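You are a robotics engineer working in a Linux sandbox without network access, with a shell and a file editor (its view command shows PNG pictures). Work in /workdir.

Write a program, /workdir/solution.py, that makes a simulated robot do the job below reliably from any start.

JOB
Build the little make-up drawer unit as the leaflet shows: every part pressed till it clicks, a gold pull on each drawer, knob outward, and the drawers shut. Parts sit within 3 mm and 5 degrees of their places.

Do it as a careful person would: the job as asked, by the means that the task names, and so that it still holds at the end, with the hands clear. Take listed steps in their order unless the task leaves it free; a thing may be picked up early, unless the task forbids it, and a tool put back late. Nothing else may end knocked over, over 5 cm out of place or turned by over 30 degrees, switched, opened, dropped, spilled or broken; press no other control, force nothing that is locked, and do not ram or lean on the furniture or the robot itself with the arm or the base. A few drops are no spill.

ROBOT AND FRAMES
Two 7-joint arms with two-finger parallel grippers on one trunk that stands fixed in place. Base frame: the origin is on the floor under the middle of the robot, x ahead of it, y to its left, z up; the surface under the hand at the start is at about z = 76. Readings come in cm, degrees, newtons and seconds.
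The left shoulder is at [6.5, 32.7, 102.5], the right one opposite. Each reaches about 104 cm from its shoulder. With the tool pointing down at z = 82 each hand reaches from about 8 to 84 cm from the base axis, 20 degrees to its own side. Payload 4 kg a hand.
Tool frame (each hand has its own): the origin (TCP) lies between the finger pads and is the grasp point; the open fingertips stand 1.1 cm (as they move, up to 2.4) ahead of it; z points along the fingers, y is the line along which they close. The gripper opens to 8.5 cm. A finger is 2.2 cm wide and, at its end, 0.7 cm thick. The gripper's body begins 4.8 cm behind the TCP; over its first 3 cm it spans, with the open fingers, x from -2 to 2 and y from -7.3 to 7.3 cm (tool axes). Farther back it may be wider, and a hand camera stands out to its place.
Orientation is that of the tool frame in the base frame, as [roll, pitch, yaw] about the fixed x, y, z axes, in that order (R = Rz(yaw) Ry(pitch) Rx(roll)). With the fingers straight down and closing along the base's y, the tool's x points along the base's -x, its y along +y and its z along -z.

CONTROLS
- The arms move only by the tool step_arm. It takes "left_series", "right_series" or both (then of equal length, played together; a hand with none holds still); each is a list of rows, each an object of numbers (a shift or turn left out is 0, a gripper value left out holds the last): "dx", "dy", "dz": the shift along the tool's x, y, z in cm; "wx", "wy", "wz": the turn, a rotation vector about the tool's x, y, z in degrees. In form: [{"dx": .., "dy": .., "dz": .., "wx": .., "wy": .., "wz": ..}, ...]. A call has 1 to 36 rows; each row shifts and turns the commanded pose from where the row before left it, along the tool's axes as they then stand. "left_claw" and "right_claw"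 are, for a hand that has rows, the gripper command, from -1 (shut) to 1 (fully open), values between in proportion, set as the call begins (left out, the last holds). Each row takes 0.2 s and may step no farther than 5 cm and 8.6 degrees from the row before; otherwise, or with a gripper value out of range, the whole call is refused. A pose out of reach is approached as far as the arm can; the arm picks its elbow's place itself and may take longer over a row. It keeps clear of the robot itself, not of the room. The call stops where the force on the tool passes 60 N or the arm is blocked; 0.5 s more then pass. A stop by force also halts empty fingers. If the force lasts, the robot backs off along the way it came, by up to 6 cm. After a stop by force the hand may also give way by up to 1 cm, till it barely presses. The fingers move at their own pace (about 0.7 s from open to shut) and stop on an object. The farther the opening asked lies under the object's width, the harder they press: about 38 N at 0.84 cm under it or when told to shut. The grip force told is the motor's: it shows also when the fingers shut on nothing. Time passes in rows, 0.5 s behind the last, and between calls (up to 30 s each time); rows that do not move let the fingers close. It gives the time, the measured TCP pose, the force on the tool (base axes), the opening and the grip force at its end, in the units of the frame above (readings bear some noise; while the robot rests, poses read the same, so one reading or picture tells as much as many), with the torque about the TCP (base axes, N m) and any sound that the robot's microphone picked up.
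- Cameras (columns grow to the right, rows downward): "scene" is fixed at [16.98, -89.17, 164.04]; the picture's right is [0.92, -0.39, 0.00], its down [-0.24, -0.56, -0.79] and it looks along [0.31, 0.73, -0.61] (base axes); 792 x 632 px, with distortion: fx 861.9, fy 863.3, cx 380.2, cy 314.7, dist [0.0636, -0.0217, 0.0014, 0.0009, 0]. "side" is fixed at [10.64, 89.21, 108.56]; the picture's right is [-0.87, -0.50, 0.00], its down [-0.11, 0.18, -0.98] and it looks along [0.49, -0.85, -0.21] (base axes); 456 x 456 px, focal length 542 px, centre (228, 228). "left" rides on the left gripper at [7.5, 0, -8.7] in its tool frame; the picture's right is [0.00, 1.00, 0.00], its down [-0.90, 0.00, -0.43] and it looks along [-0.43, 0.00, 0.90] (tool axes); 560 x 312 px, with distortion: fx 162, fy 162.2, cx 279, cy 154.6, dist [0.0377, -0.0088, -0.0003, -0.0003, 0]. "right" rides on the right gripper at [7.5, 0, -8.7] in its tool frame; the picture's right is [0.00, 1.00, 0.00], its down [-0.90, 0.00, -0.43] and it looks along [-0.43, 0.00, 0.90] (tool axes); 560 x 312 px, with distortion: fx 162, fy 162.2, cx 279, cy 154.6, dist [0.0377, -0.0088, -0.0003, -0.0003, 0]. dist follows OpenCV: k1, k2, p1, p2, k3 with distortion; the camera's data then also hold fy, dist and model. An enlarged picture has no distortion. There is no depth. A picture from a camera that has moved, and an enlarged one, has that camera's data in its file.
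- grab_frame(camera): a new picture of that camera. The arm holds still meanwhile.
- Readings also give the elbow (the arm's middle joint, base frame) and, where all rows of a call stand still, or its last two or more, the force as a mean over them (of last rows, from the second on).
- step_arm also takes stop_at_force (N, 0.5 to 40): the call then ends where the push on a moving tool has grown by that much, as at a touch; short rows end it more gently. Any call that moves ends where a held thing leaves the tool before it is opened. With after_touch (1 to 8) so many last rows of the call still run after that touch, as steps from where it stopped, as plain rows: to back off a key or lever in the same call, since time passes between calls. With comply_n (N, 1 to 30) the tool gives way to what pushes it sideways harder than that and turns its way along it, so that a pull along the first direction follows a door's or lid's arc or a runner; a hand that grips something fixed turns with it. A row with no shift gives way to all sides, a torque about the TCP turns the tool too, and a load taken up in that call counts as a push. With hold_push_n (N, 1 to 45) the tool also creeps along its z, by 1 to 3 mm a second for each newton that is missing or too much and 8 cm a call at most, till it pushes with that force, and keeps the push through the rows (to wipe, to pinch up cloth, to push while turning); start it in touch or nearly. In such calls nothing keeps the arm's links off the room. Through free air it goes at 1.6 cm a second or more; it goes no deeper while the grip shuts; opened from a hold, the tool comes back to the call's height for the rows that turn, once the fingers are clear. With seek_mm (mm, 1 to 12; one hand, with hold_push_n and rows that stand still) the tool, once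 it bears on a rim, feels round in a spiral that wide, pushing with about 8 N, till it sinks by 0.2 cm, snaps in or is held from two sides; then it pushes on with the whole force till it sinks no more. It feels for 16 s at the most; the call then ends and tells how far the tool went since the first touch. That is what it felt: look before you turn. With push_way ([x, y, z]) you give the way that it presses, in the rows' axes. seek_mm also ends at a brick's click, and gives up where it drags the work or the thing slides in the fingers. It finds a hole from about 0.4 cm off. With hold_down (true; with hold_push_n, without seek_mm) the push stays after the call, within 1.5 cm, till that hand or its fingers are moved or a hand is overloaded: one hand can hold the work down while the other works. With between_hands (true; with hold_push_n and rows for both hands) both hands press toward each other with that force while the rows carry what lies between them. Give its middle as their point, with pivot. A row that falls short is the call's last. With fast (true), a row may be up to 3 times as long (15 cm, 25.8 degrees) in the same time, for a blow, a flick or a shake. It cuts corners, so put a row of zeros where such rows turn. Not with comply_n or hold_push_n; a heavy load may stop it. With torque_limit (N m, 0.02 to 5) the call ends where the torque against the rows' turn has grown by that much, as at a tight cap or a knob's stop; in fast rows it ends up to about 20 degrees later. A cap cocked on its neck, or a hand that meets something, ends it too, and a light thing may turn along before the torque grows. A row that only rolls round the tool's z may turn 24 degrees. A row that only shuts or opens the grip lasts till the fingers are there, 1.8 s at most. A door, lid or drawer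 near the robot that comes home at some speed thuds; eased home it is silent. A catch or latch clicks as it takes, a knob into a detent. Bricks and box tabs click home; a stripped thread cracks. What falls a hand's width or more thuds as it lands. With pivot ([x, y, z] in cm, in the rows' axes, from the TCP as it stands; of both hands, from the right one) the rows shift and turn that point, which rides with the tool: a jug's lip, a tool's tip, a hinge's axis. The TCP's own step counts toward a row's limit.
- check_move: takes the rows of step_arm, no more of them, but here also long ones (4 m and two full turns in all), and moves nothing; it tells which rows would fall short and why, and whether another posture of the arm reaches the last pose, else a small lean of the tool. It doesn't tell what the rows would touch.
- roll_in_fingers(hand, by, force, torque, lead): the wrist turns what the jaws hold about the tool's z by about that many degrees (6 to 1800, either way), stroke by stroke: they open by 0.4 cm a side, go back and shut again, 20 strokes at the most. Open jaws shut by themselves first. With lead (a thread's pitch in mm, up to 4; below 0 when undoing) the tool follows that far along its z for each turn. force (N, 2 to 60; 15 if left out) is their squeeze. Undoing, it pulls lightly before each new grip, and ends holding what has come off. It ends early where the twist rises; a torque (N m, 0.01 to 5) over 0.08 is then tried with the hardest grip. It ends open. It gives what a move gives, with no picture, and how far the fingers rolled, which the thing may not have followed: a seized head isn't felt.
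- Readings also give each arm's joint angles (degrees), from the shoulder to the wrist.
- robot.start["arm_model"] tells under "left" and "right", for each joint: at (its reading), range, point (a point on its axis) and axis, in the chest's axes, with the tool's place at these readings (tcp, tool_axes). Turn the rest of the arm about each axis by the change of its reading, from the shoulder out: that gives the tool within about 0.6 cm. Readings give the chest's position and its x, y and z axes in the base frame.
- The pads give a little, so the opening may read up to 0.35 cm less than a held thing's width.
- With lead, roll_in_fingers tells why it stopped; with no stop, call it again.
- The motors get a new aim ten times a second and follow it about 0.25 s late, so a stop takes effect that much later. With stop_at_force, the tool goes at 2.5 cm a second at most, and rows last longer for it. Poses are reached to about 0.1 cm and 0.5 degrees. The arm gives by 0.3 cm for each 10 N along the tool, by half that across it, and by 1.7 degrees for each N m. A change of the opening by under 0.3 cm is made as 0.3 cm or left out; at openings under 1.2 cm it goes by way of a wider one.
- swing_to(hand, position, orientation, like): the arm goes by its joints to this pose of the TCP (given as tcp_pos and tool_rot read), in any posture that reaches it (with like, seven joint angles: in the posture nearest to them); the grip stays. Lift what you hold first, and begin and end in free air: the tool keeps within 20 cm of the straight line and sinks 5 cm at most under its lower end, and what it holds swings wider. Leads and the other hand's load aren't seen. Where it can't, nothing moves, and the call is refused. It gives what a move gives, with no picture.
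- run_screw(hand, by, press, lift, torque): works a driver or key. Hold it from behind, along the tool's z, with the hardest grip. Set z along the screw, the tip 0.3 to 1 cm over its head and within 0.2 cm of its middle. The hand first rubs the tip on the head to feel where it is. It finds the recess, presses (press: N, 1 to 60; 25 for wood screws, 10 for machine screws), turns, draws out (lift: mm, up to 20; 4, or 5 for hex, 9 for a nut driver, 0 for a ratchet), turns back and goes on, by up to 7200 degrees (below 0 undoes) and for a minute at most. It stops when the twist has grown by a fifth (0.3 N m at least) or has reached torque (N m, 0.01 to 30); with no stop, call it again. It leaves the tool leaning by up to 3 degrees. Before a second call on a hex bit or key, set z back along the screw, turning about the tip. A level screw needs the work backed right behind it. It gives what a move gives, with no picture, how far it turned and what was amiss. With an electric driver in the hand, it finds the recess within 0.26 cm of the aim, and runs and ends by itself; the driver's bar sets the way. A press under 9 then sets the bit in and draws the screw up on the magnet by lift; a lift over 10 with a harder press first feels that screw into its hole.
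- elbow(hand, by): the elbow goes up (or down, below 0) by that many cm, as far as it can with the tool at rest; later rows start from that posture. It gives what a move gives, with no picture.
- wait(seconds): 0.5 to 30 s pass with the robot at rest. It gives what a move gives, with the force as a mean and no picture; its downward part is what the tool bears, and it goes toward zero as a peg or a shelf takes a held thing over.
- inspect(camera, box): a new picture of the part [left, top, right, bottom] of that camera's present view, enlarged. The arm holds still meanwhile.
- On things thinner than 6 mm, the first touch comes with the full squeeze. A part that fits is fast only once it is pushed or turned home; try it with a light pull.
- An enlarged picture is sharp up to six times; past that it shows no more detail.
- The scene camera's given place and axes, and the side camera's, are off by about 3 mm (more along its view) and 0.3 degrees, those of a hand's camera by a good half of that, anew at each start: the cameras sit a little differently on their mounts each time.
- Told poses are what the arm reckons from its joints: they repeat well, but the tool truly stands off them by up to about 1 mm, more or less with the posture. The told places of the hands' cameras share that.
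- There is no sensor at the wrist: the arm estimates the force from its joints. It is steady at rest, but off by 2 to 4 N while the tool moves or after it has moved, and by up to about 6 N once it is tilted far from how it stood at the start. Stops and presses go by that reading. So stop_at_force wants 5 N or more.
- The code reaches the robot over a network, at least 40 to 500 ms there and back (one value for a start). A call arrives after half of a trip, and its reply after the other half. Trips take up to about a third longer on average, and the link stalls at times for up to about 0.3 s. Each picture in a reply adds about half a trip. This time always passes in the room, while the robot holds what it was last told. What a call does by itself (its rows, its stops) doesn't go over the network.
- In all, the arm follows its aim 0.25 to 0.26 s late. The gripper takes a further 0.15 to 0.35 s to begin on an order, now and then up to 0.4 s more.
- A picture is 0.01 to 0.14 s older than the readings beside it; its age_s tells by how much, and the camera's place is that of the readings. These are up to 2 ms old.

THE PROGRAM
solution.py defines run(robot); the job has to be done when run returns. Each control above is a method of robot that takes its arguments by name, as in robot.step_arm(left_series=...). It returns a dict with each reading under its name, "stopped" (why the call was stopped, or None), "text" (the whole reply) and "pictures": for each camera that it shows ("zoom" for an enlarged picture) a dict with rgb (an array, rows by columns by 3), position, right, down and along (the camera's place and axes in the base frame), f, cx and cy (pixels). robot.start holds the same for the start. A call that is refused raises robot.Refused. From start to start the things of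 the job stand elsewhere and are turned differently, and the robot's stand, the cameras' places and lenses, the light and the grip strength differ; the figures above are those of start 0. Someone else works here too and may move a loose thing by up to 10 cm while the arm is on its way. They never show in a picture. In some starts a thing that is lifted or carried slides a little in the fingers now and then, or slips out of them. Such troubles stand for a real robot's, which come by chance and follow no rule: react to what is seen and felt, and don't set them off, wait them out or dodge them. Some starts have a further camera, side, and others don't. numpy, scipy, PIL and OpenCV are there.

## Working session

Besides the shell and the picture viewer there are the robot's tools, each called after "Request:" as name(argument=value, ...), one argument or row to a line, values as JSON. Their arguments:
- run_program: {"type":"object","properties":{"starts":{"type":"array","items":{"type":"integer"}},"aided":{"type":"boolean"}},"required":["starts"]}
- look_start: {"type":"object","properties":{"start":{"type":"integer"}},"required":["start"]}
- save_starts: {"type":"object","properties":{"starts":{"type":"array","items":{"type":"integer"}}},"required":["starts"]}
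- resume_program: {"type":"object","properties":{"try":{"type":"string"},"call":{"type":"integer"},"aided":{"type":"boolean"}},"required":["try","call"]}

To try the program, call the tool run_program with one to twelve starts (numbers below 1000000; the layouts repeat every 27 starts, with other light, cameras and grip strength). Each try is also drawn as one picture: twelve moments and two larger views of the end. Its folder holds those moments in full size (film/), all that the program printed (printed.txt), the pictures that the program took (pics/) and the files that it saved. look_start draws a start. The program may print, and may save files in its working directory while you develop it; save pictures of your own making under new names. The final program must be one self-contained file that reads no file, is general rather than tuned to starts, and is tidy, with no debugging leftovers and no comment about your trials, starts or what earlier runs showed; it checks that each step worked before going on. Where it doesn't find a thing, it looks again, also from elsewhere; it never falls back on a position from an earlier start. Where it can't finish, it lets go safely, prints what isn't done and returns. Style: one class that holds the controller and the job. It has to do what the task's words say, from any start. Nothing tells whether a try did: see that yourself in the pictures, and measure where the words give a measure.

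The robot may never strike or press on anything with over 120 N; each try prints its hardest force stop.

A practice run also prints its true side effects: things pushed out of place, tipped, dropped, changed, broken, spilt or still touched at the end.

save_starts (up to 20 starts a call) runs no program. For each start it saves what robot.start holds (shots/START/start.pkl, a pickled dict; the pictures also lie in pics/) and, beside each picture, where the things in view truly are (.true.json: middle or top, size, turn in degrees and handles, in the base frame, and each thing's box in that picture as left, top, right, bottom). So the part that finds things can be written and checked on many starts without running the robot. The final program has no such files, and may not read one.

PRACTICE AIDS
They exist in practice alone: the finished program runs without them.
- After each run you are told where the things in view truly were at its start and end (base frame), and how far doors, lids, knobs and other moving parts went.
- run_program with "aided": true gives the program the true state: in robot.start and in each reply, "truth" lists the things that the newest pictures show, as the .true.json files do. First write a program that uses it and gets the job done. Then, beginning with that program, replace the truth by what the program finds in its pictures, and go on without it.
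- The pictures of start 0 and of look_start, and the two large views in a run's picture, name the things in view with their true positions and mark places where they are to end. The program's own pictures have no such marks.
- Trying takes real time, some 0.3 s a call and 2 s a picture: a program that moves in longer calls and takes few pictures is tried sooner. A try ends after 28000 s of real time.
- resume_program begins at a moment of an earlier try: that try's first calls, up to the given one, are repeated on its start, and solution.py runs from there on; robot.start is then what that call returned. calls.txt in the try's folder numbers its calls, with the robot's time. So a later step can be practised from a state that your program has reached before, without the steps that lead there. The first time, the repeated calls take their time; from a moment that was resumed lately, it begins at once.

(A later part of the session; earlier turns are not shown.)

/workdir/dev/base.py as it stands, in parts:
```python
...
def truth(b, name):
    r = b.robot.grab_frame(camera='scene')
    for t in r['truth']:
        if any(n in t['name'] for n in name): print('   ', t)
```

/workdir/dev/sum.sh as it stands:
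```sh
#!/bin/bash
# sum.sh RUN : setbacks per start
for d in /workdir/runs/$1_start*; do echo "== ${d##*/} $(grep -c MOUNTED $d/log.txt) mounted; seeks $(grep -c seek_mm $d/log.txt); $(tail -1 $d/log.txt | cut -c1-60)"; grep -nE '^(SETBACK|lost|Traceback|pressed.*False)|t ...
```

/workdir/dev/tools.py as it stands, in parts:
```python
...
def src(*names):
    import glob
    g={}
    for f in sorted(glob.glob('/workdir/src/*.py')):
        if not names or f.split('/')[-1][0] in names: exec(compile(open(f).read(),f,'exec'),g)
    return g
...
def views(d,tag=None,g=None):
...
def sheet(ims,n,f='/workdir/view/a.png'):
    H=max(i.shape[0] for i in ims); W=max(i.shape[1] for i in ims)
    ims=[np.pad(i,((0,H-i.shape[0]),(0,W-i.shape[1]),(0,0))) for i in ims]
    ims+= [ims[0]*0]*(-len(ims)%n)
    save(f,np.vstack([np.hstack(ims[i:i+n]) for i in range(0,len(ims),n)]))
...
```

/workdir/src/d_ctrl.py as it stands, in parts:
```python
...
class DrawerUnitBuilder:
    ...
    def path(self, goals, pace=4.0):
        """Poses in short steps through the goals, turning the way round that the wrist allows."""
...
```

Request:
run_program(
  starts=[0,1,5,6,8,9,10,12,13,15,16,24],
  aided=true,
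)

```text
start 0: the program ran to its end; ended at 1030 s after 592 calls; force stops 0; side effects: none; picture: runs/019_start0/film.png
truly, at the start (base frame, cm): pink drawer middle [55.1, 25.5, 78.4], turned -90.0 degrees; pink drawer middle [67.9, 25.5, 78.4], turned -90.0 degrees; pink drawer middle [64.8, 41.0, 78.4], turned 30.0 degrees; ribbed side panel middle [67.7, -22.4, 83.0], turned -90.0 degrees; ribbed side panel middle [67.7, -27.9, 83.0], turned -90.0 degrees; plain back panel middle [69.3, -11.5, 83.0], turned -90.0 degrees; cream top tray middle [56.1, -11.5, 79.5], turned -90.0 degrees; divider middle [55.3, -25.5, 78.6], turned -90.0 degrees; gold drawer pull middle [50.3, 40.0, 77.7], turned 37.0 degrees; gold drawer pull middle [58.6, 14.6, 77.7], turned -105.0 degrees; gold drawer pull middle [54.5, 39.0, 77.7], turned 76.0 degrees; drawer kit board middle [61.5, 8.0, 77.2], turned -90.0 degrees; cream plinth middle [67.6, 8.0, 77.7], turned -90.0 degrees
truly, at the end (base frame, cm): pink drawer middle [67.1, 8.2, 83.5], turned -90.0 degrees; pink drawer middle [67.1, 8.2, 80.0], turned -90.0 degrees; pink drawer middle [67.1, 8.2, 87.0], turned -90.0 degrees; ribbed side panel middle [66.9, 13.9, 83.6], turned -90.0 degrees; ribbed side panel middle [67.0, 2.4, 83.6], turned -90.0 degrees; plain back panel middle [72.1, 8.2, 83.6], turned -90.0 degrees; cream top tray middle [67.5, 8.2, 91.3], turned -90.0 degrees; divider middle [67.5, 8.2, 91.8], turned -90.0 degrees; gold drawer pull middle [62.0, 8.2, 84.2], turned -89.0 degrees; gold drawer pull middle [61.9, 8.1, 80.7], turned -90.0 degrees; gold drawer pull middle [62.0, 8.2, 87.7], turned -90.0 degrees

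start 1: the program ran to its end; ended at 851 s after 494 calls; force stops 0; side effects: none; picture: runs/019_start1/film.png
truly, at the start (base frame, cm): pink drawer middle [53.0, 8.9, 78.4], turned -3.0 degrees; pink drawer middle [67.9, 20.5, 78.4], turned -90.0 degrees; pink drawer middle [69.2, 39.3, 78.4], turned -89.0 degrees; ribbed side panel middle [67.7, -27.4, 83.0], turned -90.0 degrees; ribbed side panel middle [67.7, -32.9, 83.0], turned -90.0 degrees; plain back panel middle [69.3, -16.5, 83.0], turned -90.0 degrees; cream top tray middle [57.1, -15.7, 79.5], turned 74.0 degrees; divider middle [55.3, -30.5, 78.6], turned -90.0 degrees; gold drawer pull middle [58.2, 37.9, 77.7], turned 61.0 degrees; gold drawer pull middle [51.8, 34.5, 77.7], turned -136.0 degrees; gold drawer pull middle [48.2, 19.8, 77.4], turned -127.0 degrees; drawer kit board middle [61.5, 3.0, 77.2], turned -90.0 degrees; cream plinth middle [67.6, 3.0, 77.7], turned -90.0 degrees
truly, at the end (base frame, cm): pink drawer middle [67.4, 3.4, 80.0], turned -89.0 degrees; pink drawer middle [67.4, 3.3, 83.5], turned -89.0 degrees; pink drawer middle [67.4, 3.3, 87.0], turned -89.0 degrees; ribbed side panel middle [67.1, 9.1, 83.6], turned -89.0 degrees; ribbed side panel middle [67.4, -2.4, 83.6], turned -89.0 degrees; plain back panel middle [72.4, 3.4, 83.6], turned -89.0 degrees; cream top tray middle [67.8, 3.3, 91.3], turned -89.0 degrees; divider middle [67.8, 3.3, 91.8], turned -89.0 degrees; gold drawer pull middle [62.3, 3.2, 87.7], turned -89.0 degrees; gold drawer pull middle [62.3, 3.2, 84.2], turned -89.0 degrees; gold drawer pull middle [62.3, 3.3, 80.7], turned -89.0 degrees

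start 5: the program ran to its end; ended at 914 s after 514 calls; force stops 0; side effects: none; picture: runs/019_start5/film.png
truly, at the start (base frame, cm): pink drawer middle [56.6, 6.3, 78.4], turned 83.0 degrees; pink drawer middle [70.4, 13.9, 78.4], turned 11.0 degrees; pink drawer middle [69.8, 36.2, 78.4], turned 114.0 degrees; ribbed side panel middle [72.7, -32.4, 83.0], turned -90.0 degrees; ribbed side panel middle [72.7, -37.9, 83.0], turned -90.0 degrees; plain back panel middle [74.3, -21.5, 83.0], turned -90.0 degrees; cream top tray middle [60.9, -18.0, 79.5], turned 81.0 degrees; divider middle [60.3, -35.5, 78.6], turned -90.0 degrees; gold drawer pull middle [55.0, 30.1, 77.7], turned 104.0 degrees; gold drawer pull middle [61.2, 15.7, 77.7], turned -15.0 degrees; gold drawer pull middle [52.7, 37.1, 77.2], turned 103.0 degrees; drawer kit board middle [66.5, -2.0, 77.2], turned -90.0 degrees; cream plinth middle [72.6, -2.0, 77.7], turned -90.0 degrees
truly, at the end (base frame, cm): pink drawer middle [72.3, -1.7, 80.0], turned -90.0 degrees; pink drawer middle [72.3, -1.7, 83.5], turned -90.0 degrees; pink drawer middle [72.3, -1.7, 87.0], turned -90.0 degrees; ribbed side panel middle [72.1, 4.1, 83.6], turned -90.0 degrees; ribbed side panel middle [72.1, -7.4, 83.6], turned -89.0 degrees; plain back panel middle [77.2, -1.7, 83.6], turned -90.0 degrees; cream top tray middle [72.7, -1.7, 91.3], turned -90.0 degrees; divider middle [72.7, -1.7, 91.8], turned -90.0 degrees; gold drawer pull middle [67.1, -1.8, 80.7], turned -89.0 degrees; gold drawer pull middle [67.1, -1.7, 84.2], turned -90.0 degrees; gold drawer pull middle [67.1, -1.8, 87.7], turned -89.0 degrees

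start 6: the program ran to its end; ended at 1028 s after 550 calls; force stops 0; side effects: none; picture: runs/019_start6/film.png
truly, at the start (base frame, cm): pink drawer middle [49.2, 24.1, 78.4], turned -2.0 degrees; pink drawer middle [62.9, 15.5, 78.4], turned -90.0 degrees; pink drawer middle [62.7, 37.1, 78.4], turned 13.0 degrees; ribbed side panel middle [62.7, -32.4, 83.0], turned -90.0 degrees; ribbed side panel middle [62.7, -37.9, 83.0], turned -90.0 degrees; plain back panel middle [64.3, -21.5, 83.0], turned -90.0 degrees; cream top tray middle [53.6, -21.6, 79.5], turned -109.0 degrees; divider middle [50.3, -35.5, 78.6], turned -90.0 degrees; gold drawer pull middle [52.2, 5.3, 77.7], turned -45.0 degrees; gold drawer pull middle [61.2, 27.5, 77.7], turned -77.0 degrees; gold drawer pull middle [52.3, 0.7, 77.7], turned 64.0 degrees; drawer kit board middle [56.5, -2.0, 77.2], turned -90.0 degrees; cream plinth middle [62.6, -2.0, 77.7], turned -90.0 degrees; drawer kit leaflet middle [79.3, -2.0, 89.3], turned -90.0 degrees
truly, at the end (base frame, cm): pink drawer middle [62.3, -1.8, 83.5], turned -89.0 degrees; pink drawer middle [62.3, -1.8, 80.0], turned -89.0 degrees; pink drawer middle [62.4, -1.8, 87.0], turned -89.0 degrees; ribbed side panel middle [62.1, 4.0, 83.6], turned -89.0 degrees; ribbed side panel middle [62.2, -7.5, 83.6], turned -89.0 degrees; plain back panel middle [67.3, -1.7, 83.6], turned -89.0 degrees; cream top tray middle [62.8, -1.8, 91.3], turned -89.0 degrees; divider middle [62.8, -1.8, 91.8], turned -89.0 degrees; gold drawer pull middle [57.2, -1.9, 87.7], turned -90.0 degrees; gold drawer pull middle [57.2, -1.9, 84.2], turned -89.0 degrees; gold drawer pull middle [57.2, -1.8, 80.7], turned -89.0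 degrees

start 8: the program ran to its end; ended at 718 s after 317 calls; force stops 0; side effects: none; picture: runs/019_start8/film.png
truly, at the start (base frame, cm): pink drawer middle [47.1, -0.3, 78.4], turned -108.0 degrees; pink drawer middle [61.0, 19.1, 78.4], turned -95.0 degrees; pink drawer middle [62.5, 33.3, 78.4], turned -56.0 degrees; ribbed side panel middle [62.7, -32.4, 83.0], turned -90.0 degrees; ribbed side panel middle [62.7, -37.9, 83.0], turned -90.0 degrees; plain back panel middle [64.3, -21.5, 83.0], turned -90.0 degrees; cream top tray middle [51.1, -21.5, 79.5], turned -90.0 degrees; divider middle [50.3, -35.5, 78.6], turned -90.0 degrees; gold drawer pull middle [46.8, 19.7, 77.7], turned -147.0 degrees; gold drawer pull middle [52.5, 30.2, 77.7], turned -177.0 degrees; gold drawer pull middle [46.4, 24.6, 77.7], turned 166.0 degrees; drawer kit board middle [56.5, -2.0, 77.2], turned -90.0 degrees; cream plinth middle [62.6, -2.0, 77.7], turned -90.0 degrees; drawer kit leaflet middle [79.3, -2.0, 89.3], turned -90.0 degrees
truly, at the end (base frame, cm): pink drawer middle [47.1, -0.3, 78.4], turned -108.0 degrees; pink drawer middle [61.0, 19.1, 78.4], turned -95.0 degrees; pink drawer middle [62.5, 33.3, 78.4], turned -56.0 degrees; ribbed side panel middle [60.7, -33.8, 81.3], turned -90.0 degrees; ribbed side panel middle [62.7, -38.3, 83.0], turned -90.0 degrees; plain back panel middle [64.3, -21.5, 83.0], turned -90.0 degrees; cream top tray middle [51.1, -21.5, 79.5], turned -90.0 degrees; divider middle [50.3, -35.5, 78.6], turned -90.0 degrees; gold drawer pull middle [46.8, 19.7, 77.7], turned -147.0 degrees; gold drawer pull middle [52.5, 30.2, 77.7], turned -177.0 degrees; gold drawer pull middle [46.4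, 24.6, 77.7], turned 166.0 degrees
Stopped: a side is not to be found. Not done: left side panel, right side panel, back panel, bottom drawer, middle drawer, top drawer, top tray, divider, shutting the drawers

start 9: the program ran to its end; ended at 847 s after 491 calls; force stops 0; side effects: none; picture: runs/019_start9/film.png
truly, at the start (base frame, cm): pink drawer middle [56.8, 17.6, 78.4], turned -96.0 degrees; pink drawer middle [72.9, 10.5, 78.4], turned -90.0 degrees; pink drawer middle [75.0, 26.6, 78.4], turned -123.0 degrees; ribbed side panel middle [72.7, -37.4, 83.0], turned -90.0 degrees; ribbed side panel middle [72.7, -42.9, 83.0], turned -90.0 degrees; plain back panel middle [74.3, -26.5, 83.0], turned -90.0 degrees; cream top tray middle [59.7, -27.8, 79.5], turned 18.0 degrees; divider middle [60.3, -40.5, 78.6], turned -90.0 degrees; gold drawer pull middle [59.6, 32.1, 77.7], turned 88.0 degrees; gold drawer pull middle [54.2, 27.0, 77.7], turned 153.0 degrees; gold drawer pull middle [55.4, -0.2, 77.7], turned -32.0 degrees; drawer kit board middle [66.5, -7.0, 77.2], turned -90.0 degrees
truly, at the end (base frame, cm): pink drawer middle [72.5, -6.8, 83.5], turned -89.0 degrees; pink drawer middle [72.5, -6.9, 80.0], turned -89.0 degrees; pink drawer middle [72.5, -6.9, 87.0], turned -89.0 degrees; ribbed side panel middle [72.2, -1.1, 83.6], turned -89.0 degrees; ribbed side panel middle [72.4, -12.6, 83.6], turned -89.0 degrees; plain back panel middle [77.4, -6.7, 83.6], turned -89.0 degrees; cream top tray middle [72.9, -6.8, 91.3], turned -89.0 degrees; divider middle [72.9, -6.8, 91.8], turned -89.0 degrees; gold drawer pull middle [67.3, -6.9, 87.7], turned -90.0 degrees; gold drawer pull middle [67.3, -6.9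, 84.2], turned -89.0 degrees; gold drawer pull middle [67.3, -6.9, 80.7], turned -89.0 degrees

start 10: the program ran to its end; ended at 797 s after 504 calls; force stops 0; side effects: none; picture: runs/019_start10/film.png
truly, at the start (base frame, cm): pink drawer middle [53.4, 18.9, 78.4], turned -169.0 degrees; pink drawer middle [67.9, 15.5, 78.4], turned -90.0 degrees; pink drawer middle [69.8, 37.0, 78.4], turned -16.0 degrees; ribbed side panel middle [67.7, -32.4, 83.0], turned -90.0 degrees; ribbed side panel middle [67.7, -37.9, 83.0], turned -90.0 degrees; plain back panel middle [69.3, -21.5, 83.0], turned -90.0 degrees; cream top tray middle [56.1, -21.5, 79.5], turned -90.0 degrees; divider middle [55.3, -35.5, 78.6], turned -90.0 degrees; gold drawer pull middle [51.6, 34.4, 77.7], turned -7.0 degrees; gold drawer pull middle [60.1, 30.0, 77.7], turned -21.0 degrees; gold drawer pull middle [57.1, 5.4, 77.7], turned 137.0 degrees; drawer kit board middle [61.5, -2.0, 77.2], turned -90.0 degrees; cream plinth middle [67.6, -2.0, 77.7], turned -90.0 degrees
truly, at the end (base frame, cm): pink drawer middle [67.3, -1.6, 87.0], turned -90.0 degrees; pink drawer middle [67.3, -1.5, 83.5], turned -90.0 degrees; pink drawer middle [67.2, -1.6, 80.0], turned -90.0 degrees; ribbed side panel middle [67.0, 4.1, 83.6], turned -90.0 degrees; ribbed side panel middle [67.1, -7.4, 83.6], turned -90.0 degrees; plain back panel middle [72.2, -1.6, 83.6], turned -90.0 degrees; cream top tray middle [67.7, -1.6, 91.3], turned -90.0 degrees; divider middle [67.7, -1.6, 91.8], turned -90.0 degrees; gold drawer pull middle [62.1, -1.6, 87.7], turned -90.0 degrees; gold drawer pull middle [62.1, -1.7, 80.7], turned -90.0 degrees; gold drawer pull middle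 [62.1, -1.5, 84.2], turned -90.0 degrees

start 12: the program ran to its end; ended at 1024 s after 527 calls; force stops 0; side effects: none; picture: runs/019_start12/film.png
truly, at the start (base frame, cm): pink drawer middle [53.5, 15.0, 78.4], turned 177.0 degrees; pink drawer middle [67.9, 25.5, 78.4], turned -90.0 degrees; pink drawer middle [68.9, 42.8, 78.4], turned 93.0 degrees; ribbed side panel middle [67.7, -22.3, 83.0], turned -90.0 degrees; ribbed side panel middle [67.7, -27.8, 83.0], turned -90.0 degrees; plain back panel middle [69.3, -11.5, 83.0], turned -90.0 degrees; cream top tray middle [55.4, -15.9, 79.5], turned -95.0 degrees; divider middle [55.3, -25.5, 78.6], turned -90.0 degrees; gold drawer pull middle [49.5, 38.4, 77.7], turned -19.0 degrees; gold drawer pull middle [47.1, 29.2, 77.2], turned 110.0 degrees; gold drawer pull middle [58.7, 36.5, 77.7], turned 154.0 degrees; drawer kit board middle [61.5, 8.0, 77.2], turned -90.0 degrees; cream plinth middle [67.6, 8.0, 77.7], turned -90.0 degrees; drawer kit leaflet middle [84.3, 8.0, 89.3], turned -90.0 degrees
truly, at the end (base frame, cm): pink drawer middle [67.5, 8.2, 80.0], turned -90.0 degrees; pink drawer middle [67.5, 8.2, 83.5], turned -90.0 degrees; pink drawer middle [67.5, 8.1, 87.0], turned -90.0 degrees; ribbed side panel middle [67.2, 13.9, 83.6], turned -90.0 degrees; ribbed side panel middle [67.3, 2.4, 83.6], turned -90.0 degrees; plain back panel middle [72.4, 8.2, 83.6], turned -90.0 degrees; cream top tray middle [67.9, 8.2, 91.3], turned -90.0 degrees; divider middle [67.9, 8.2, 91.8], turned -90.0 degrees; gold drawer pull middle [62.3, 8.2, 84.2], turned -90.0 degrees; gold drawer pull middle [62.3, 8.1, 87.7], turned -90.0 degrees; gold drawer pull middle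 [62.3, 8.2, 80.7], turned -90.0 degrees

start 13: the program ran to its end; ended at 832 s after 527 calls; force stops 0; side effects: none; picture: runs/019_start13/film.png
truly, at the start (base frame, cm): pink drawer middle [47.3, 11.5, 78.4], turned 89.0 degrees; pink drawer middle [62.9, 15.5, 78.4], turned -90.0 degrees; pink drawer middle [60.8, 33.7, 78.4], turned -154.0 degrees; ribbed side panel middle [62.7, -32.3, 83.0], turned -90.0 degrees; ribbed side panel middle [62.7, -37.8, 83.0], turned -90.0 degrees; plain back panel middle [64.3, -21.5, 83.0], turned -90.0 degrees; cream top tray middle [50.1, -20.4, 79.5], turned -146.0 degrees; divider middle [50.3, -35.5, 78.6], turned -90.0 degrees; gold drawer pull middle [49.9, 35.2, 77.7], turned -90.0 degrees; gold drawer pull middle [43.0, -0.9, 77.2], turned 168.0 degrees; gold drawer pull middle [45.5, 24.9, 77.7], turned -26.0 degrees; drawer kit board middle [56.5, -2.0, 77.2], turned -90.0 degrees; cream plinth middle [62.6, -2.0, 77.7], turned -90.0 degrees; drawer kit leaflet middle [79.3, -2.0, 89.3], turned -90.0 degrees
truly, at the end (base frame, cm): pink drawer middle [62.5, -1.8, 83.5], turned -89.0 degrees; pink drawer middle [62.5, -1.9, 80.0], turned -89.0 degrees; pink drawer middle [62.5, -2.0, 87.0], turned -89.0 degrees; ribbed side panel middle [62.2, 3.9, 83.6], turned -89.0 degrees; ribbed side panel middle [62.4, -7.6, 83.6], turned -89.0 degrees; plain back panel middle [67.4, -1.8, 83.6], turned -89.0 degrees; cream top tray middle [62.9, -1.9, 91.3], turned -89.0 degrees; divider middle [62.9, -1.9, 91.8], turned -89.0 degrees; gold drawer pull middle [57.3, -2.0, 87.7], turned -89.0 degrees; gold drawer pull middle [57.3, -2.0, 80.7], turned -89.0 degrees; gold drawer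 pull middle [57.3, -1.9, 84.2], turned -90.0 degrees

start 15: the program ran to its end; ended at 1077 s after 626 calls; force stops 0; side effects: none; picture: runs/019_start15/film.png
truly, at the start (base frame, cm): pink drawer middle [55.1, 15.5, 78.4], turned -90.0 degrees; pink drawer middle [67.9, 15.5, 78.4], turned -90.0 degrees; pink drawer middle [62.0, 36.5, 78.4], turned -77.0 degrees; ribbed side panel middle [67.7, -32.4, 83.0], turned -90.0 degrees; ribbed side panel middle [67.7, -37.9, 83.0], turned -90.0 degrees; plain back panel middle [69.3, -21.5, 83.0], turned -90.0 degrees; cream top tray middle [56.5, -22.6, 79.5], turned 3.0 degrees; divider middle [55.3, -35.5, 78.6], turned -90.0 degrees; gold drawer pull middle [52.5, 5.1, 77.7], turned 66.0 degrees; gold drawer pull middle [48.2, 27.8, 77.3], turned 69.0 degrees; gold drawer pull middle [54.6, -0.1, 77.7], turned 65.0 degrees; drawer kit board middle [61.5, -2.0, 77.2], turned -90.0 degrees; cream plinth middle [67.6, -2.0, 77.7], turned -90.0 degrees; drawer kit leaflet middle [84.3, -2.0, 89.3], turned -90.0 degrees
truly, at the end (base frame, cm): pink drawer middle [67.4, -1.7, 83.5], turned -89.0 degrees; pink drawer middle [67.4, -1.8, 80.0], turned -89.0 degrees; pink drawer middle [67.4, -1.7, 87.0], turned -89.0 degrees; ribbed side panel middle [67.1, 4.0, 83.6], turned -89.0 degrees; ribbed side panel middle [67.3, -7.5, 83.6], turned -89.0 degrees; plain back panel middle [72.4, -1.7, 83.6], turned -89.0 degrees; cream top tray middle [67.8, -1.8, 91.3], turned -89.0 degrees; divider middle [67.8, -1.8, 91.8], turned -89.0 degrees; gold drawer pull middle [62.2, -1.8, 84.2], turned -89.0 degrees; gold drawer pull middle [62.3, -1.8, 87.7], turned -90.0 degrees;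 gold drawer pull middle [62.2, -1.9, 80.7], turned -88.0 degrees

start 16: the program ran to its end; ended at 991 s after 496 calls; force stops 0; side effects: none; picture: runs/019_start16/film.png
truly, at the start (base frame, cm): pink drawer middle [52.9, 0.4, 78.4], turned 172.0 degrees; pink drawer middle [67.9, 5.5, 78.4], turned -90.0 degrees; pink drawer middle [66.5, 21.9, 78.4], turned 43.0 degrees; ribbed side panel middle [67.7, -42.4, 83.0], turned -90.0 degrees; ribbed side panel middle [67.7, -47.9, 83.0], turned -90.0 degrees; plain back panel middle [69.3, -31.5, 83.0], turned -90.0 degrees; cream top tray middle [53.6, -14.6, 79.5], turned -179.0 degrees; divider middle [55.3, -45.5, 78.6], turned -90.0 degrees; gold drawer pull middle [52.0, 25.1, 77.7], turned -20.0 degrees; gold drawer pull middle [47.0, 14.3, 77.1], turned 90.0 degrees; gold drawer pull middle [56.6, 11.3, 77.7], turned 12.0 degrees; drawer kit board middle [61.5, -12.0, 77.2], turned -90.0 degrees; cream plinth middle [67.6, -12.0, 77.7], turned -90.0 degrees
truly, at the end (base frame, cm): pink drawer middle [67.2, -11.7, 80.0], turned -90.0 degrees; pink drawer middle [67.3, -11.7, 83.5], turned -90.0 degrees; pink drawer middle [67.3, -11.7, 87.0], turned -90.0 degrees; ribbed side panel middle [67.0, -5.9, 83.6], turned -90.0 degrees; ribbed side panel middle [67.1, -17.4, 83.6], turned -89.0 degrees; plain back panel middle [72.2, -11.7, 83.6], turned -90.0 degrees; cream top tray middle [67.7, -11.7, 91.3], turned -90.0 degrees; divider middle [67.7, -11.7, 91.8], turned -90.0 degrees; gold drawer pull middle [62.1, -11.8, 87.7], turned -90.0 degrees; gold drawer pull middle [62.1, -11.7, 84.2], turned -90.0 degrees; gold drawer pull middle [62.1, -11.7, 80.7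], turned -90.0 degrees

start 24: the program ran to its end; ended at 1221 s after 584 calls; force stops 0; side effects: none; picture: runs/019_start24/film.png
truly, at the start (base frame, cm): pink drawer middle [47.6, 0.4, 78.4], turned -10.0 degrees; pink drawer middle [61.6, 11.9, 78.4], turned -87.0 degrees; pink drawer middle [63.9, 33.0, 78.4], turned -108.0 degrees; ribbed side panel middle [62.7, -37.4, 83.0], turned -90.0 degrees; ribbed side panel middle [62.7, -42.9, 83.0], turned -90.0 degrees; plain back panel middle [64.3, -26.5, 83.0], turned -90.0 degrees; cream top tray middle [53.9, -21.2, 79.5], turned -2.0 degrees; divider middle [50.3, -40.5, 78.6], turned -90.0 degrees; gold drawer pull middle [45.3, 31.7, 77.7], turned 135.0 degrees; gold drawer pull middle [42.2, 16.7, 77.1], turned -82.0 degrees; gold drawer pull middle [48.1, -11.9, 77.7], turned 30.0 degrees; cream plinth middle [62.6, -7.0, 77.7], turned -90.0 degrees; drawer kit board middle [56.5, -7.0, 77.2], turned -90.0 degrees
truly, at the end (base frame, cm): pink drawer middle [62.3, -6.7, 80.0], turned -89.0 degrees; pink drawer middle [62.3, -6.8, 83.5], turned -89.0 degrees; pink drawer middle [64.6, 27.4, 78.4], turned -90.0 degrees; ribbed side panel middle [62.0, -1.0, 83.6], turned -89.0 degrees; ribbed side panel middle [62.2, -12.5, 83.6], turned -89.0 degrees; plain back panel middle [67.2, -6.7, 83.6], turned 91.0 degrees; cream top tray middle [53.9, -21.2, 79.5], turned -2.0 degrees; divider middle [50.3, -40.5, 78.6], turned -90.0 degrees; gold drawer pull middle [57.1, -6.8, 80.7], turned -89.0 degrees; gold drawer pull middle [59.4, 27.4, 79.1], turned -90.0 degrees; gold drawer pull middle [57.1, -6.9, 84.2], turned -89.0 degrees
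Stopped: the left hand was stopped on its way (out of reach). Not done: top drawer, top tray, divider, shutting the drawers
```

```bash
cd /workdir && bash dev/sum.sh 019 130
```

```text
== 019_start0 8 mounted; seeks 0; DONE 91.73
293:SETBACK the drawer is not where it was
602:SETBACK the pull is not where it was
== 019_start1 8 mounted; seeks 0; DONE 70.23
== 019_start10 8 mounted; seeks 2; DONE 72.99
369:SETBACK the drawer is not where it was
== 019_start12 8 mounted; seeks 0; DONE 74.17
639:  #433 l t=850.3 n=6  stopped in row 6 (left hand): the held thing left the tool; the commanded pose is now the measured one 
640:SETBACK the tray slipped out of the fingers
== 019_start13 8 mounted; seeks 1; DONE 79.49
514:SETBACK the pull is not where it was
== 019_start15 8 mounted; seeks 3; DONE 103.3
138:  #105 r t=206.6 n=29  stopped in row 6 (right hand): the held thing left the tool; the commanded pose is now the measured one
139:SETBACK the side slipped out of the fingers
267:  #194 l t=359.0 n=18  stopped in row 15 (left hand): the held thing left the tool; the commanded pose is now the measured one
268:SETBACK the drawer slipped out of the fingers
583:  #406 l t=709.0 n=31  stopped in row 23 (left hand): the held thing left the tool; the commanded pose is now the measured one
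584:SETBACK the pull slipped out of the fingers
639:pressed [-2.8  1.  17.6] False
642:SETBACK a pull does not click that way up
== 019_start16 8 mounted; seeks 2; DONE 64.93
== 019_start24 6 mounted; seeks 0; DONE 113.82
183:  #133 r t=274.8 n=14  stopped in row 6 (right hand): the held thing left the tool; the commanded pose is now the measured one
184:SETBACK the back slipped out of the fingers
337:  #243 r t=501.9 n=36  stopped in row 5 (right hand): the held thing left the tool; the commanded pose is now the measured one
338:SETBACK the drawer slipped out of the fingers
644:SETBACK the left hand was stopped on its way (out of reach)
675:SETBACK the left hand was stopped on its way (out of reach)
707:SETBACK the left hand was stopped on its way (out of reach)
738:SETBACK the left hand was stopped on its way (out of reach)
770:SETBACK the left hand was stopped on its way (out of reach)
801:SETBACK the left hand was stopped on its way (out of reach)
== 019_start5 8 mounted; seeks 1; DONE 66.56
== 019_start6 8 mounted; seeks 1; DONE 72.38
600:  #407 l t=778.3 n=11  stopped in row 6 (left hand): the held thing left the tool; the commanded pose is now the measured one 
601:SETBACK the drawer slipped out of the fingers
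== 019_start8 0 mounted; seeks 0; DONE 87.27
94:  #78 r t=172.4 n=36  stopped in row 5 (right hand): the held thing left the tool; the commanded pose is now the measured one 
95:SETBACK the side slipped out of the fingers
145:SETBACK a side is not to be found
196:SETBACK a side is not to be found
248:SETBACK a side is not to be found
299:SETBACK a side is not to be found
349:SETBACK a side is not to be found
== 019_start9 8 mounted; seeks 1; DONE 66.12
```

```bash
cd /workdir && sed -n 70,100p runs/019_start8/log.txt | cut -c1-260; echo; sed -n 612,676p runs/019_start24/log.txt | cut -c1-260
```

```text
  #59 l t=121.5 n=16  p=[34.8, 13.67, 98.84] r=[179.8, -14.7, 0.0] F=[-1.9, -1.6, -0.3] w=0.0 q=[-66, -18, -89, 117, -15, 50, -16]  
  #60 view 24 l left side panel
  #61 l t=124.0 n=8  p=[40.8, 25.66, 98.85] r=[179.8, -15.1, 0.0] F=[-2.1, -0.1, -2.0] w=0.0 q=[-93, -10, -96, 118, -12, 46, 3]  
  #62 view 25 l left side panel
examined pull 3 [46.8  19.6  77.55  0.    0.    0.  ] [ 46.69  19.77  77.48  -1.89   1.27 -57.31] 0.7786017
  #63 l t=131.8 n=5  p=[40.38, 24.23, 98.85] r=[179.9, -15.2, 0.0] F=[0.3, 0.3, 0.6] w=0.0 q=[-89, -10, -94, 118, -12, 46, 0]  
  #64 view 26 l left side panel
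  #65 l t=134.3 n=8  p=[46.4, 36.24, 98.89] r=[180.0, -15.0, 0.0] F=[-1.4, -2.3, -2.1] w=0.0 q=[-134, -16, -111, 111, -26, 51, 34]  
  #66 view 27 l left side panel
examined pull 2 [52.4  30.2  77.55  0.    0.    0.  ] [ 52.41  30.29  77.66  -0.32  -0.76 -86.61] 0.7660195
  #67 l t=143.6 n=10  p=[34.24, 18.83, 98.89] r=[180.0, -15.0, 0.0] F=[-1.2, 0.3, 0.0] w=0.0 q=[-56, -16, -73, 122, -14, 49, -10]  
  #68 view 28 l left side panel
  #69 l t=146.2 n=8  p=[40.22, 30.85, 98.81] r=[180.0, -15.0, 0.0] F=[-0.5, -2.4, -1.0] w=0.0 q=[-65, 1, -69, 120, 2, 45, -5]  
  #70 view 29 l left side panel
examined pull 1 [46.2  24.8  77.55  0.    0.    0.  ] [  46.3    24.66   77.67    0.51   -2.42 -103.95] 0.69684625
PLAN side 1 right 0.78 0.9 [  -0.36   -0.     12.54 -178.46    0.    -23.49]
  #71 l t=156.3 n=16 {'left_claw': -1.0} p=[32.47, 36.11, 105.73] r=[172.8, 18.9, 68.8] F=[0.0, 1.0, -1.4] w=0.0 q=[-77, 2, -50, 107, -17, 82, -39]  
  #72 l t=159.3 n=0  p=[32.45, 36.09, 105.74] r=[173.0, 18.5, 68.9] F=[-0.7, 0.2, -1.2] w=0.0 q=[-64, 1, -36, 107, -17, 82, -39]  
  #73 r t=163.7 n=16 {'right_claw': -0.45882352941176474} p=[61.18, -32.25, 93.57] r=[179.8, -15.1, 0.1] F=[0.3, -0.8, -0.1] w=2.27 q=[-7, 29, -12, 92, 10, 45, -8]  
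  #74 view 30 r left side panel
measure side 1 1 [ 0.05 -0.06 -0.02 -0.48 -0.17  0.09] 0.6808658
  #75 r t=166.8 n=7 {'stop_at_force': 12} p=[62.38, -32.24, 89.22] r=[179.3, -15.1, 0.2] F=[1.2, -0.8, -0.1] w=2.27 q=[-6, 34, -10, 93, 11, 39, -10]  
  #76 r t=169.1 n=5 {'right_claw': -1.0} p=[62.38, -32.26, 89.24] r=[179.2, -15.1, 0.3] F=[1.4, -1.4, 0.1] w=0.48 q=[-6, 34, -10, 93, 11, 39, -10]  
  #77 r t=170.8 n=5  p=[62.37, -32.26, 91.88] r=[179.3, -15.1, 0.2] F=[0.3, -1.0, -1.0] w=0.48 q=[-6, 32, -11, 91, 10, 43, -9]  
  #78 r t=172.4 n=36  p=[57.91, -32.16, 94.83] r=[179.3, -15.3, 0.2] F=[0.8, -0.1, -0.1] w=0.0 q=[-7, 24, -12, 97, 9, 44, -9] stopped in row 5 (right hand): the held thing left the tool; the commanded pose is now the measured one 
SETBACK the side slipped out of the fingers
  #79 r t=174.5 n=4 {'right_claw': -0.6235294117647059} p=[57.92, -32.18, 94.82] r=[179.4, -15.3, 0.2] F=[1.2, 0.4, -0.5] w=1.6 q=[-7, 24, -12, 97, 9, 44, -9]  
  #80 r t=176.4 n=6  p=[56.73, -32.15, 99.17] r=[179.4, -15.3, 0.2] F=[0.7, -0.1, -0.5] w=1.6 q=[-8, 20, -12, 95, 8, 50, -7]  
  #81 r t=179.1 n=10  p=[47.44, -11.91, 107.74] r=[179.9, -15.0, 0.0] F=[1.7, -1.1, -1.5] w=1.6 q=[18, 13, -18, 88, 14, 67, -39]  
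  #82 view 31 r left side panel
  #83 r t=182.0 n=10  p=[47.45, -32.92, 107.73] r=[179.9, -15.0, 0.0] F=[0.4, -0.5, -0.5] w=1.6 q=[-6, 4, -6, 99, 1, 62, -1]  

measure drawer 2 2 [-0.02 -0.03 -0.04  0.07  0.07  0.02] 0.72232234
  #430 view 161 r top drawer
measure drawer 2 1 [ 0.24  0.08 -0.28  0.07  0.23 -0.03] 0.6560847
  #431 view 162 r top drawer
measure pull 1 2 [-0.03 -0.01  0.   -0.1  -0.31  0.03] 0.6903461
  #432 l t=856.8 n=2  p=[58.96, 27.38, 83.28] r=[-179.6, -2.5, 90.4] F=[-0.6, -2.2, 0.9] w=2.17 q=[17, 43, 16, 85, -10, 54, -89]  
creep [ 0.02 -0.03  0.04  0.25 -0.05 -0.02]
  #433 l t=857.9 n=2  p=[58.95, 27.39, 83.08] r=[-180.0, -2.9, 90.4] F=[-1.4, -0.9, 1.0] w=2.17 q=[17, 43, 16, 85, -10, 53, -89]  
creep [ 0.02 -0.05 -0.06 -0.15  0.35  0.  ]
  #434 l t=859.0 n=2  p=[59.01, 27.4, 82.74] r=[-179.3, -2.9, 90.3] F=[-1.1, -0.7, 1.1] w=2.17 q=[17, 44, 16, 85, -10, 54, -89]  
creep [-0.02 -0.06  0.03 -0.15 -0.35  0.07]
  #435 l t=860.2 n=2  p=[59.06, 27.31, 82.6] r=[-179.7, -2.5, 90.4] F=[-0.8, -0.6, 1.5] w=2.17 q=[17, 44, 16, 85, -11, 53, -89]  
creep [-0.08  0.04 -0.03  0.25  0.05 -0.01]
  #436 l t=861.8 n=4  p=[58.95, 27.32, 81.65] r=[-179.5, -2.5, 90.4] F=[-1.0, -0.8, 0.5] w=2.17 q=[16, 45, 16, 86, -11, 52, -89]  
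  #437 l t=863.1 n=3  p=[58.96, 27.32, 81.22] r=[-179.6, -2.5, 90.4] F=[-1.4, -1.3, 0.8] w=2.17 q=[16, 45, 16, 86, -11, 51, -89]  
  #438 l t=864.5 n=3  p=[59.0, 27.32, 80.94] r=[-179.7, -2.5, 90.4] F=[-0.7, -1.9, 2.8] w=2.17 q=[16, 45, 16, 86, -11, 51, -89]  
  #439 l t=865.8 n=3  p=[58.98, 27.3, 80.8] r=[-179.9, -2.3, 90.4] F=[-0.8, -1.4, 9.1] w=2.17 q=[16, 45, 15, 86, -11, 50, -88]  ['heard: snap']
pressed [-0.7 -0.1  8. ] True
  #440 l t=867.0 n=2  p=[58.99, 27.35, 80.83] r=[-179.8, -2.0, 90.3] F=[-1.7, -2.5, 2.2] w=2.17 q=[16, 45, 15, 86, -11, 50, -88]  
MOUNTED pull 1 [ 0.02 -0.01  0.11 -0.75 -0.15 -0.09]
  #441 l t=868.9 n=4 {'left_claw': -0.23529411764705888} p=[58.99, 27.39, 80.83] r=[-179.9, -2.0, 90.3] F=[-1.2, -1.1, 0.3] w=3.25 q=[16, 45, 15, 86, -11, 50, -88]  
  #442 l t=870.6 n=5  p=[58.96, 27.2, 85.3] r=[-179.9, -2.0, 90.4] F=[-0.3, -0.3, -0.4] w=3.25 q=[17, 42, 16, 84, -10, 56, -89]  
  #443 view 163 l top drawer
measure drawer 2 1 [ 0.02  0.06  0.02 -0.02 -0.02  0.14] 0.76965547
PLAN drawer 2 left 1.7 0.9 [  -7.31   -0.      3.9  -171.67    0.    -54.13]
  #444 l t=875.9 n=19 {'left_claw': -0.0117647058823529} p=[54.23, 27.52, 84.4] r=[180.0, -34.8, 0.6] F=[-0.8, -0.7, 1.2] w=4.24 q=[28, 30, 24, 132, 20, -15, -32]  
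  #445 view 164 l top drawer
measure drawer 2 1 [ 0.06  0.02  0.04 -0.18  0.18 -0.11] 0.72808874
  #446 l t=879.3 n=8 {'stop_at_force': 12} p=[56.86, 27.61, 80.72] r=[180.0, -34.8, 0.6] F=[-0.6, -0.5, 1.7] w=4.24 q=[26, 38, 23, 128, 20, -19, -34]  
  #447 l t=881.6 n=5 {'left_claw': -1.0} p=[56.85, 27.6, 80.73] r=[180.0, -34.8, 0.6] F=[-0.8, -0.8, 2.1] w=2.39 q=[26, 38, 23, 128, 20, -19, -34]  
  #448 l t=883.2 n=4  p=[56.8, 27.65, 82.58] r=[180.0, -34.7, 0.6] F=[-0.2, -1.0, -0.2] w=2.39 q=[25, 34, 22, 128, 21, -16, -34]  
  #449 l t=886.0 n=31  p=[46.6, 27.66, 82.6] r=[180.0, -34.7, 0.7] F=[0.0, -0.4, 0.5] w=2.39 q=[12, 29, -2, 145, -18, -29, 5]  ['left hand out of reach, approached as far as the arm can: row 7 (row 7: joint 4 at its end (1 is at the shoulder); short by 0.7 cm 
SETBACK the left hand was stopped on its way (out of reach)
  #450 l t=890.5 n=10  p=[56.9, 27.46, 83.02] r=[180.0, -34.6, 0.1] F=[-1.4, -1.1, 0.3] w=2.39 q=[11, 33, 2, 127, -17, -14, 8]  
  #451 view 165 l top drawer
measure drawer 2 1 [-0.   -0.   -0.03 -0.3  -0.05  0.22] 0.75312036
  #452 l t=893.3 n=8 {'stop_at_force': 10} p=[56.93, 27.42, 80.73] r=[-180.0, -34.9, 0.5] F=[-1.8, -0.1, 4.8] w=2.39 q=[10, 36, 1, 128, -16, -19, 7]  
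  #453 l t=895.6 n=4 {'left_claw': -0.17647058823529416} p=[56.93, 27.42, 80.74] r=[-179.9, -34.9, 0.5] F=[-1.1, -0.3, 1.3] w=3.48 q=[10, 36, 1, 128, -16, -19, 7]  
  #454 l t=897.6 n=6  p=[54.28, 27.44, 84.2] r=[-179.9, -34.9, 0.5] F=[0.2, -0.9, 0.3] w=3.48 q=[13, 29, 3, 131, -18, -16, 8]  
  #455 l t=901.2 n=13  p=[47.49, 2.99, 107.85] r=[179.8, -15.0, -0.4] F=[0.1, -1.8, 0.7] w=3.48 q=[76, 24, 54, 81, -14, 71, -24]  
  #456 view 166 l top drawer
  #457 l t=904.4 n=10  p=[47.57, 23.99, 107.78] r=[179.8, -15.0, -0.4] F=[-0.6, -1.3, -0.8] w=3.48 q=[68, 7, 61, 98, -5, 63, -6]  
  #458 view 167 l top drawer
  #459 l t=909.1 n=16 {'left_claw': -1.0} p=[32.64, 30.97, 105.83] r=[172.9, 18.9, 68.4] F=[-0.1, -1.8, 0.7] w=0.0 q=[56, -11, 65, 112, -10, 76, -59]  
  #460 r t=913.1 n=16  p=[47.35, -17.02, 108.05] r=[179.8, -15.2, 0.3] F=[-0.2, -2.5, 0.0] w=0.0 q=[26, 8, 1, 93, 7, 65, -28]  
  #461 view 168 r top drawer
  #462 r t=916.3 n=10  p=[47.39, -38.02, 108.04] r=[179.8, -15.2, 0.2] F=[1.1, -1.1, -0.8] w=0.0 q=[4, 4, 14, 98, -4, 63, 11]  
  #463 view 169 r top drawer
measure plinth 4 [-0.02 -0.02 -0.04 -0.08 -0.01  0.05] 0.6137676
  #464 r t=924.2 n=16 {'right_claw': -1.0} p=[32.38, -45.03, 106.04] r=[-172.8, 18.6, -68.7] F=[1.2, -1.6, -2.0] w=0.0 q=[-14, 6, 31, 102, -17, 88, -22]  
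  #465 l t=928.2 n=16  p=[52.05, 21.31, 98.8] r=[179.9, -14.8, -0.3] F=[-1.0, -0.2, 1.4] w=0.0 q=[57, 22, 56, 102, -21, 52, 5]  
  #466 view 170 l top drawer
  #467 l t=930.9 n=8  p=[58.06, 33.34, 98.81] r=[179.9, -14.8, -0.3] F=[-0.6, -0.9, -0.2] w=0.0 q=[33, 27, 51, 94, -29, 56, 25]  
  #468 view 171 l top drawer
examined drawer 2 [64.   27.4  76.84  0.    0.    0.  ] [64.13 27.42 76.76 -0.32  0.68  0.  ] 0.7500172
PLAN drawer 2 left 1.73 0.9 [  -7.31   -0.      3.9  -171.67    0.    -54.13]
  #469 l t=936.4 n=9 {'left_claw': -0.0117647058823529} p=[54.36, 27.37, 84.41] r=[179.5, -34.3, -0.2] F=[-0.4, -0.8, 0.9] w=4.16 q=[-10, 32, -26, 130, -52, -22, 47]  
  #470 view 172 l top drawer
measure drawer 2 1 [ 0.06  0.03  0.02  0.05 -0.21 -0.05] 0.7555199
  #471 l t=939.8 n=7 {'stop_at_force': 12} p=[56.95, 27.36, 80.64] r=[179.5, -34.3, -0.2] F=[-1.3, 0.0, 1.5] w=4.16 q=[-10, 40, -27, 126, -46, -27, 44]  
  #472 l t=942.4 n=5 {'left_claw': -1.0} p=[56.95, 27.37, 80.67] r=[179.5, -34.3, -0.2] F=[-1.2, 0.0, 1.8] w=2.39 q=[-10, 40, -27, 126, -46, -27, 44]  
  #473 l t=943.9 n=4  p=[56.89, 27.36, 82.57] r=[179.5, -34.2, -0.2] F=[-0.1, -0.4, -0.3] w=2.39 q=[-10, 36, -26, 126, -51, -23, 48]  
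  #474 l t=946.7 n=31  p=[45.77, 27.42, 82.57] r=[179.5, -34.3, -0.2] F=[-0.5, -1.1, -0.1] w=2.39 q=[-25, 42, -54, 145, -53, -50, 46]  ['left hand out of reach, approached as far as the arm can: row 8 (row 8: joint 4 at its end (1 is at the shoulder); short by
SETBACK the left hand was stopped on its way (out of reach)
  #475 l t=951.5 n=10  p=[57.0, 27.56, 82.97] r=[179.6, -34.1, 0.3] F=[-1.2, -0.7, -0.2] w=2.39 q=[-24, 43, -46, 125, -64, -36, 65]  
```

View /workdir/runs/019_start8/film.png

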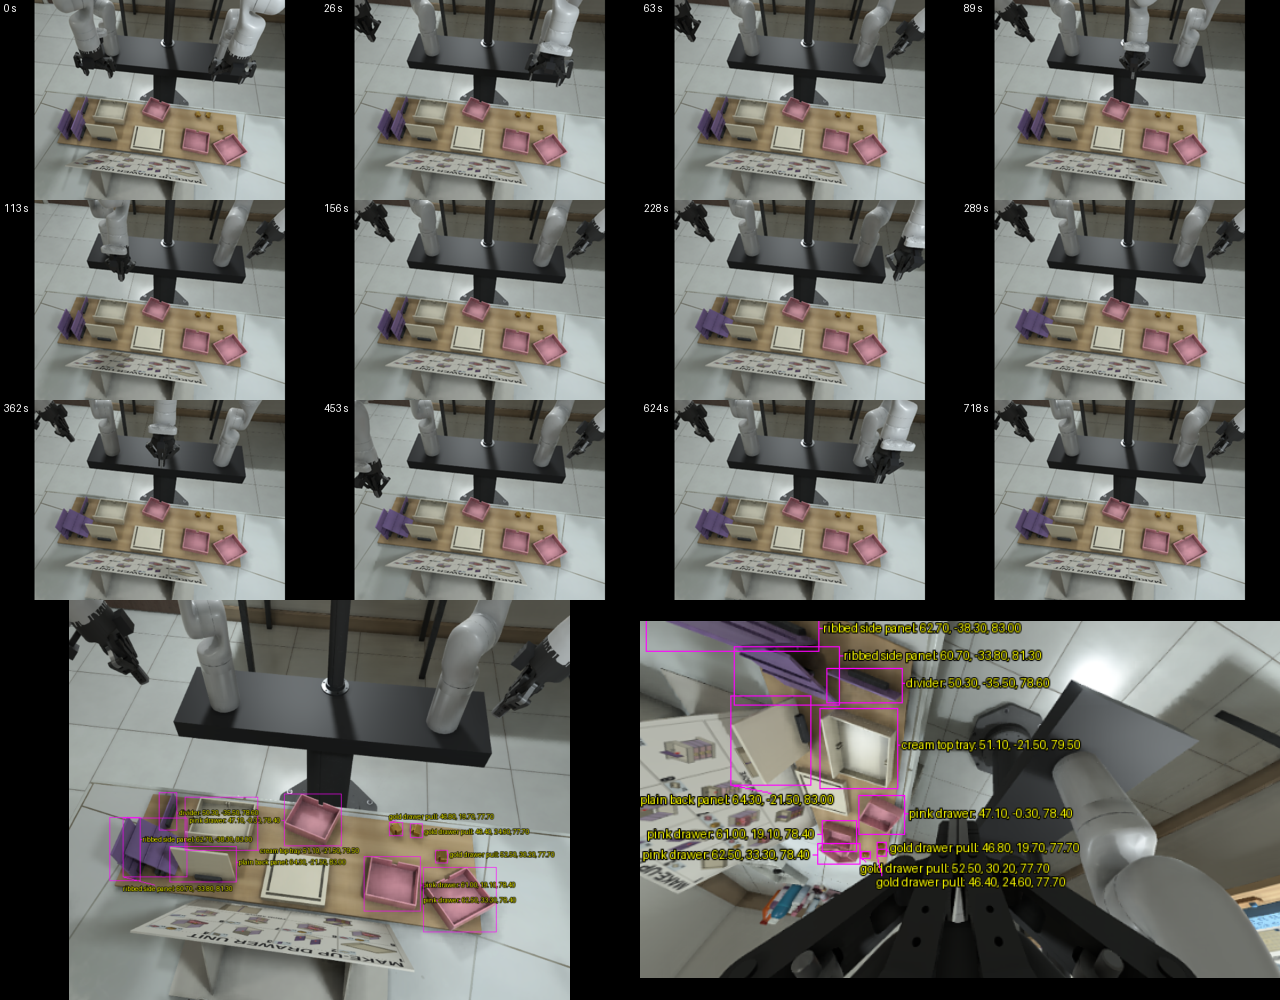

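```bash
cd /workdir && cp -r src dev/src_old4 && cat > /tmp/p.py <<'E'
import sys; sys.path.insert(0,'/workdir/dev')
from tools import *
g=src('a','b','c')
ims=[]
for s in range(27,37):
    vs=views(f'runs/018_start{s}','fallen',g)
    print(s,[(v.hand,v.rgb.shape) for v in vs][:1], [l[:70] for l in open(f'runs/018_start{s}/log.txt') if l.startswith('DROP')])
    if s in (27,28,29,30,31,32):
        vs=sorted(vs,key=lambda v:-v.eye[1])
        ims+=[cv2.resize(v.rgb,None,fx=.7,fy=.7,interpolation=cv2.INTER_AREA) for v in vs]
sheet(ims,4)
v=vs[0]; print(v.truth[:2])
E
python3 /tmp/p.py
```

```text
27 [('left', (312, 560, 3))] ['DROP side 1 [ 58.68 -22.59  82.6   -0.69  -0.31   0.2 ]\n', 'DROP divider [53.29 -9.68 87.77  0.29 -0.02 -0.32]\n']
28 [('left', (312, 560, 3))] ['DROP side 1 [ 62.01 -25.36  82.63  -0.52  -0.08   0.  ]\n', 'DROP divider [ 60.66 -11.06  89.2    0.1    0.19  -0.37]\n', 'DROP drawer 2 [67.68 35.6  81.03 -0.19  0.8   0.8 ]\n']
29 [('left', (312, 560, 3))] ['DROP back [ 74.28 -22.13  92.46  -0.11  -0.64   0.23]\n', 'DROP drawer 1 [59.78  4.07 83.45  0.07 -0.11 -8.6 ]\n']
30 [('left', (312, 560, 3))] ['DROP side 1 [ 66.98 -37.27  84.34  -0.68  -0.07  -0.08]\n', 'DROP divider [ 62.77 -31.68  85.52   0.1    0.07   0.33]\n', 'DROP drawer 1 [71.58 27.41 80.46 -6.48  1.41 19.84]\n']
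31 [('left', (312, 560, 3))] ['DROP side 2 [56.95 -9.64 84.55 -0.4   0.46  0.  ]\n', 'DROP divider [ 54.35 -21.39  87.07   0.    -0.11   0.2 ]\n', 'DROP drawer 2 [58.89 29.14 81.69 -0.42 -0.41 28.1 ]\n']
32 [('left', (312, 560, 3))] ['DROP side 1 [ 67.   -10.41  82.26  -0.61   0.7    0.05]\n', 'DROP divider [ 61.72 -30.33  83.33   0.19   0.12  -0.05]\n', 'DROP drawer 1 [  69.5    34.11   82.9     4.01   -1.44 -142.67]\n']
33 [('left', (312, 560, 3))] ['DROP side 2 [ 48.19 -20.83  83.44  -0.8   -0.26   0.5 ]\n', 'DROP divider [ 48.07 -10.8   91.26   0.1   -0.01   0.7 ]\n', 'DROP drawer 1 [ 48.17  36.97  82.73  -0.33   0.51 103.5 ]\n']
34 [('left', (312, 560, 3))] ['DROP side 1 [ 57.21 -12.25  84.44  -0.1   -0.19  -0.03]\n', 'DROP divider [ 56.71 -12.58  90.81   0.     0.07  -0.1 ]\n', 'DROP drawer 1 [57.13 16.84 82.5   0.33  0.18 91.9 ]\n']
35 [('left', (312, 560, 3))] ['DROP back [ 67.68 -16.02  86.66   0.22  -0.19   0.63]\n', 'DROP divider [ 48.1  -10.62  91.3   -0.2    0.29   0.3 ]\n', 'DROP drawer 1 [49.67  9.66 83.42  0.13 -0.23 12.2 ]\n']
36 [('left', (312, 560, 3))] ['DROP side 1 [ 67.09 -33.42  84.21  -0.77   0.24  -0.11]\n', 'DROP divider [ 67.53 -14.11  91.78  -0.19   0.08   0.35]\n', 'DROP drawer 1 [ 72.89  21.61  81.71   0.41   0.52 -28.4 ]\n']
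[{'name': 'pink drawer', 'centre': [56.8, 17.6, 78.4], 'size': [10.8, 9.4, 3.0], 'yaw': -96.0, 'tilt': 0, 'foot_top_z': [76.9, 79.9]}, {'name': 'pink drawer', 'centre': [72.9, 10.5, 78.4], 'size': [10.8, 9.4, 3.0], 'yaw': -90.0, 'tilt': 0, 'foot_top_z': [76.9, 79.9]}]
```

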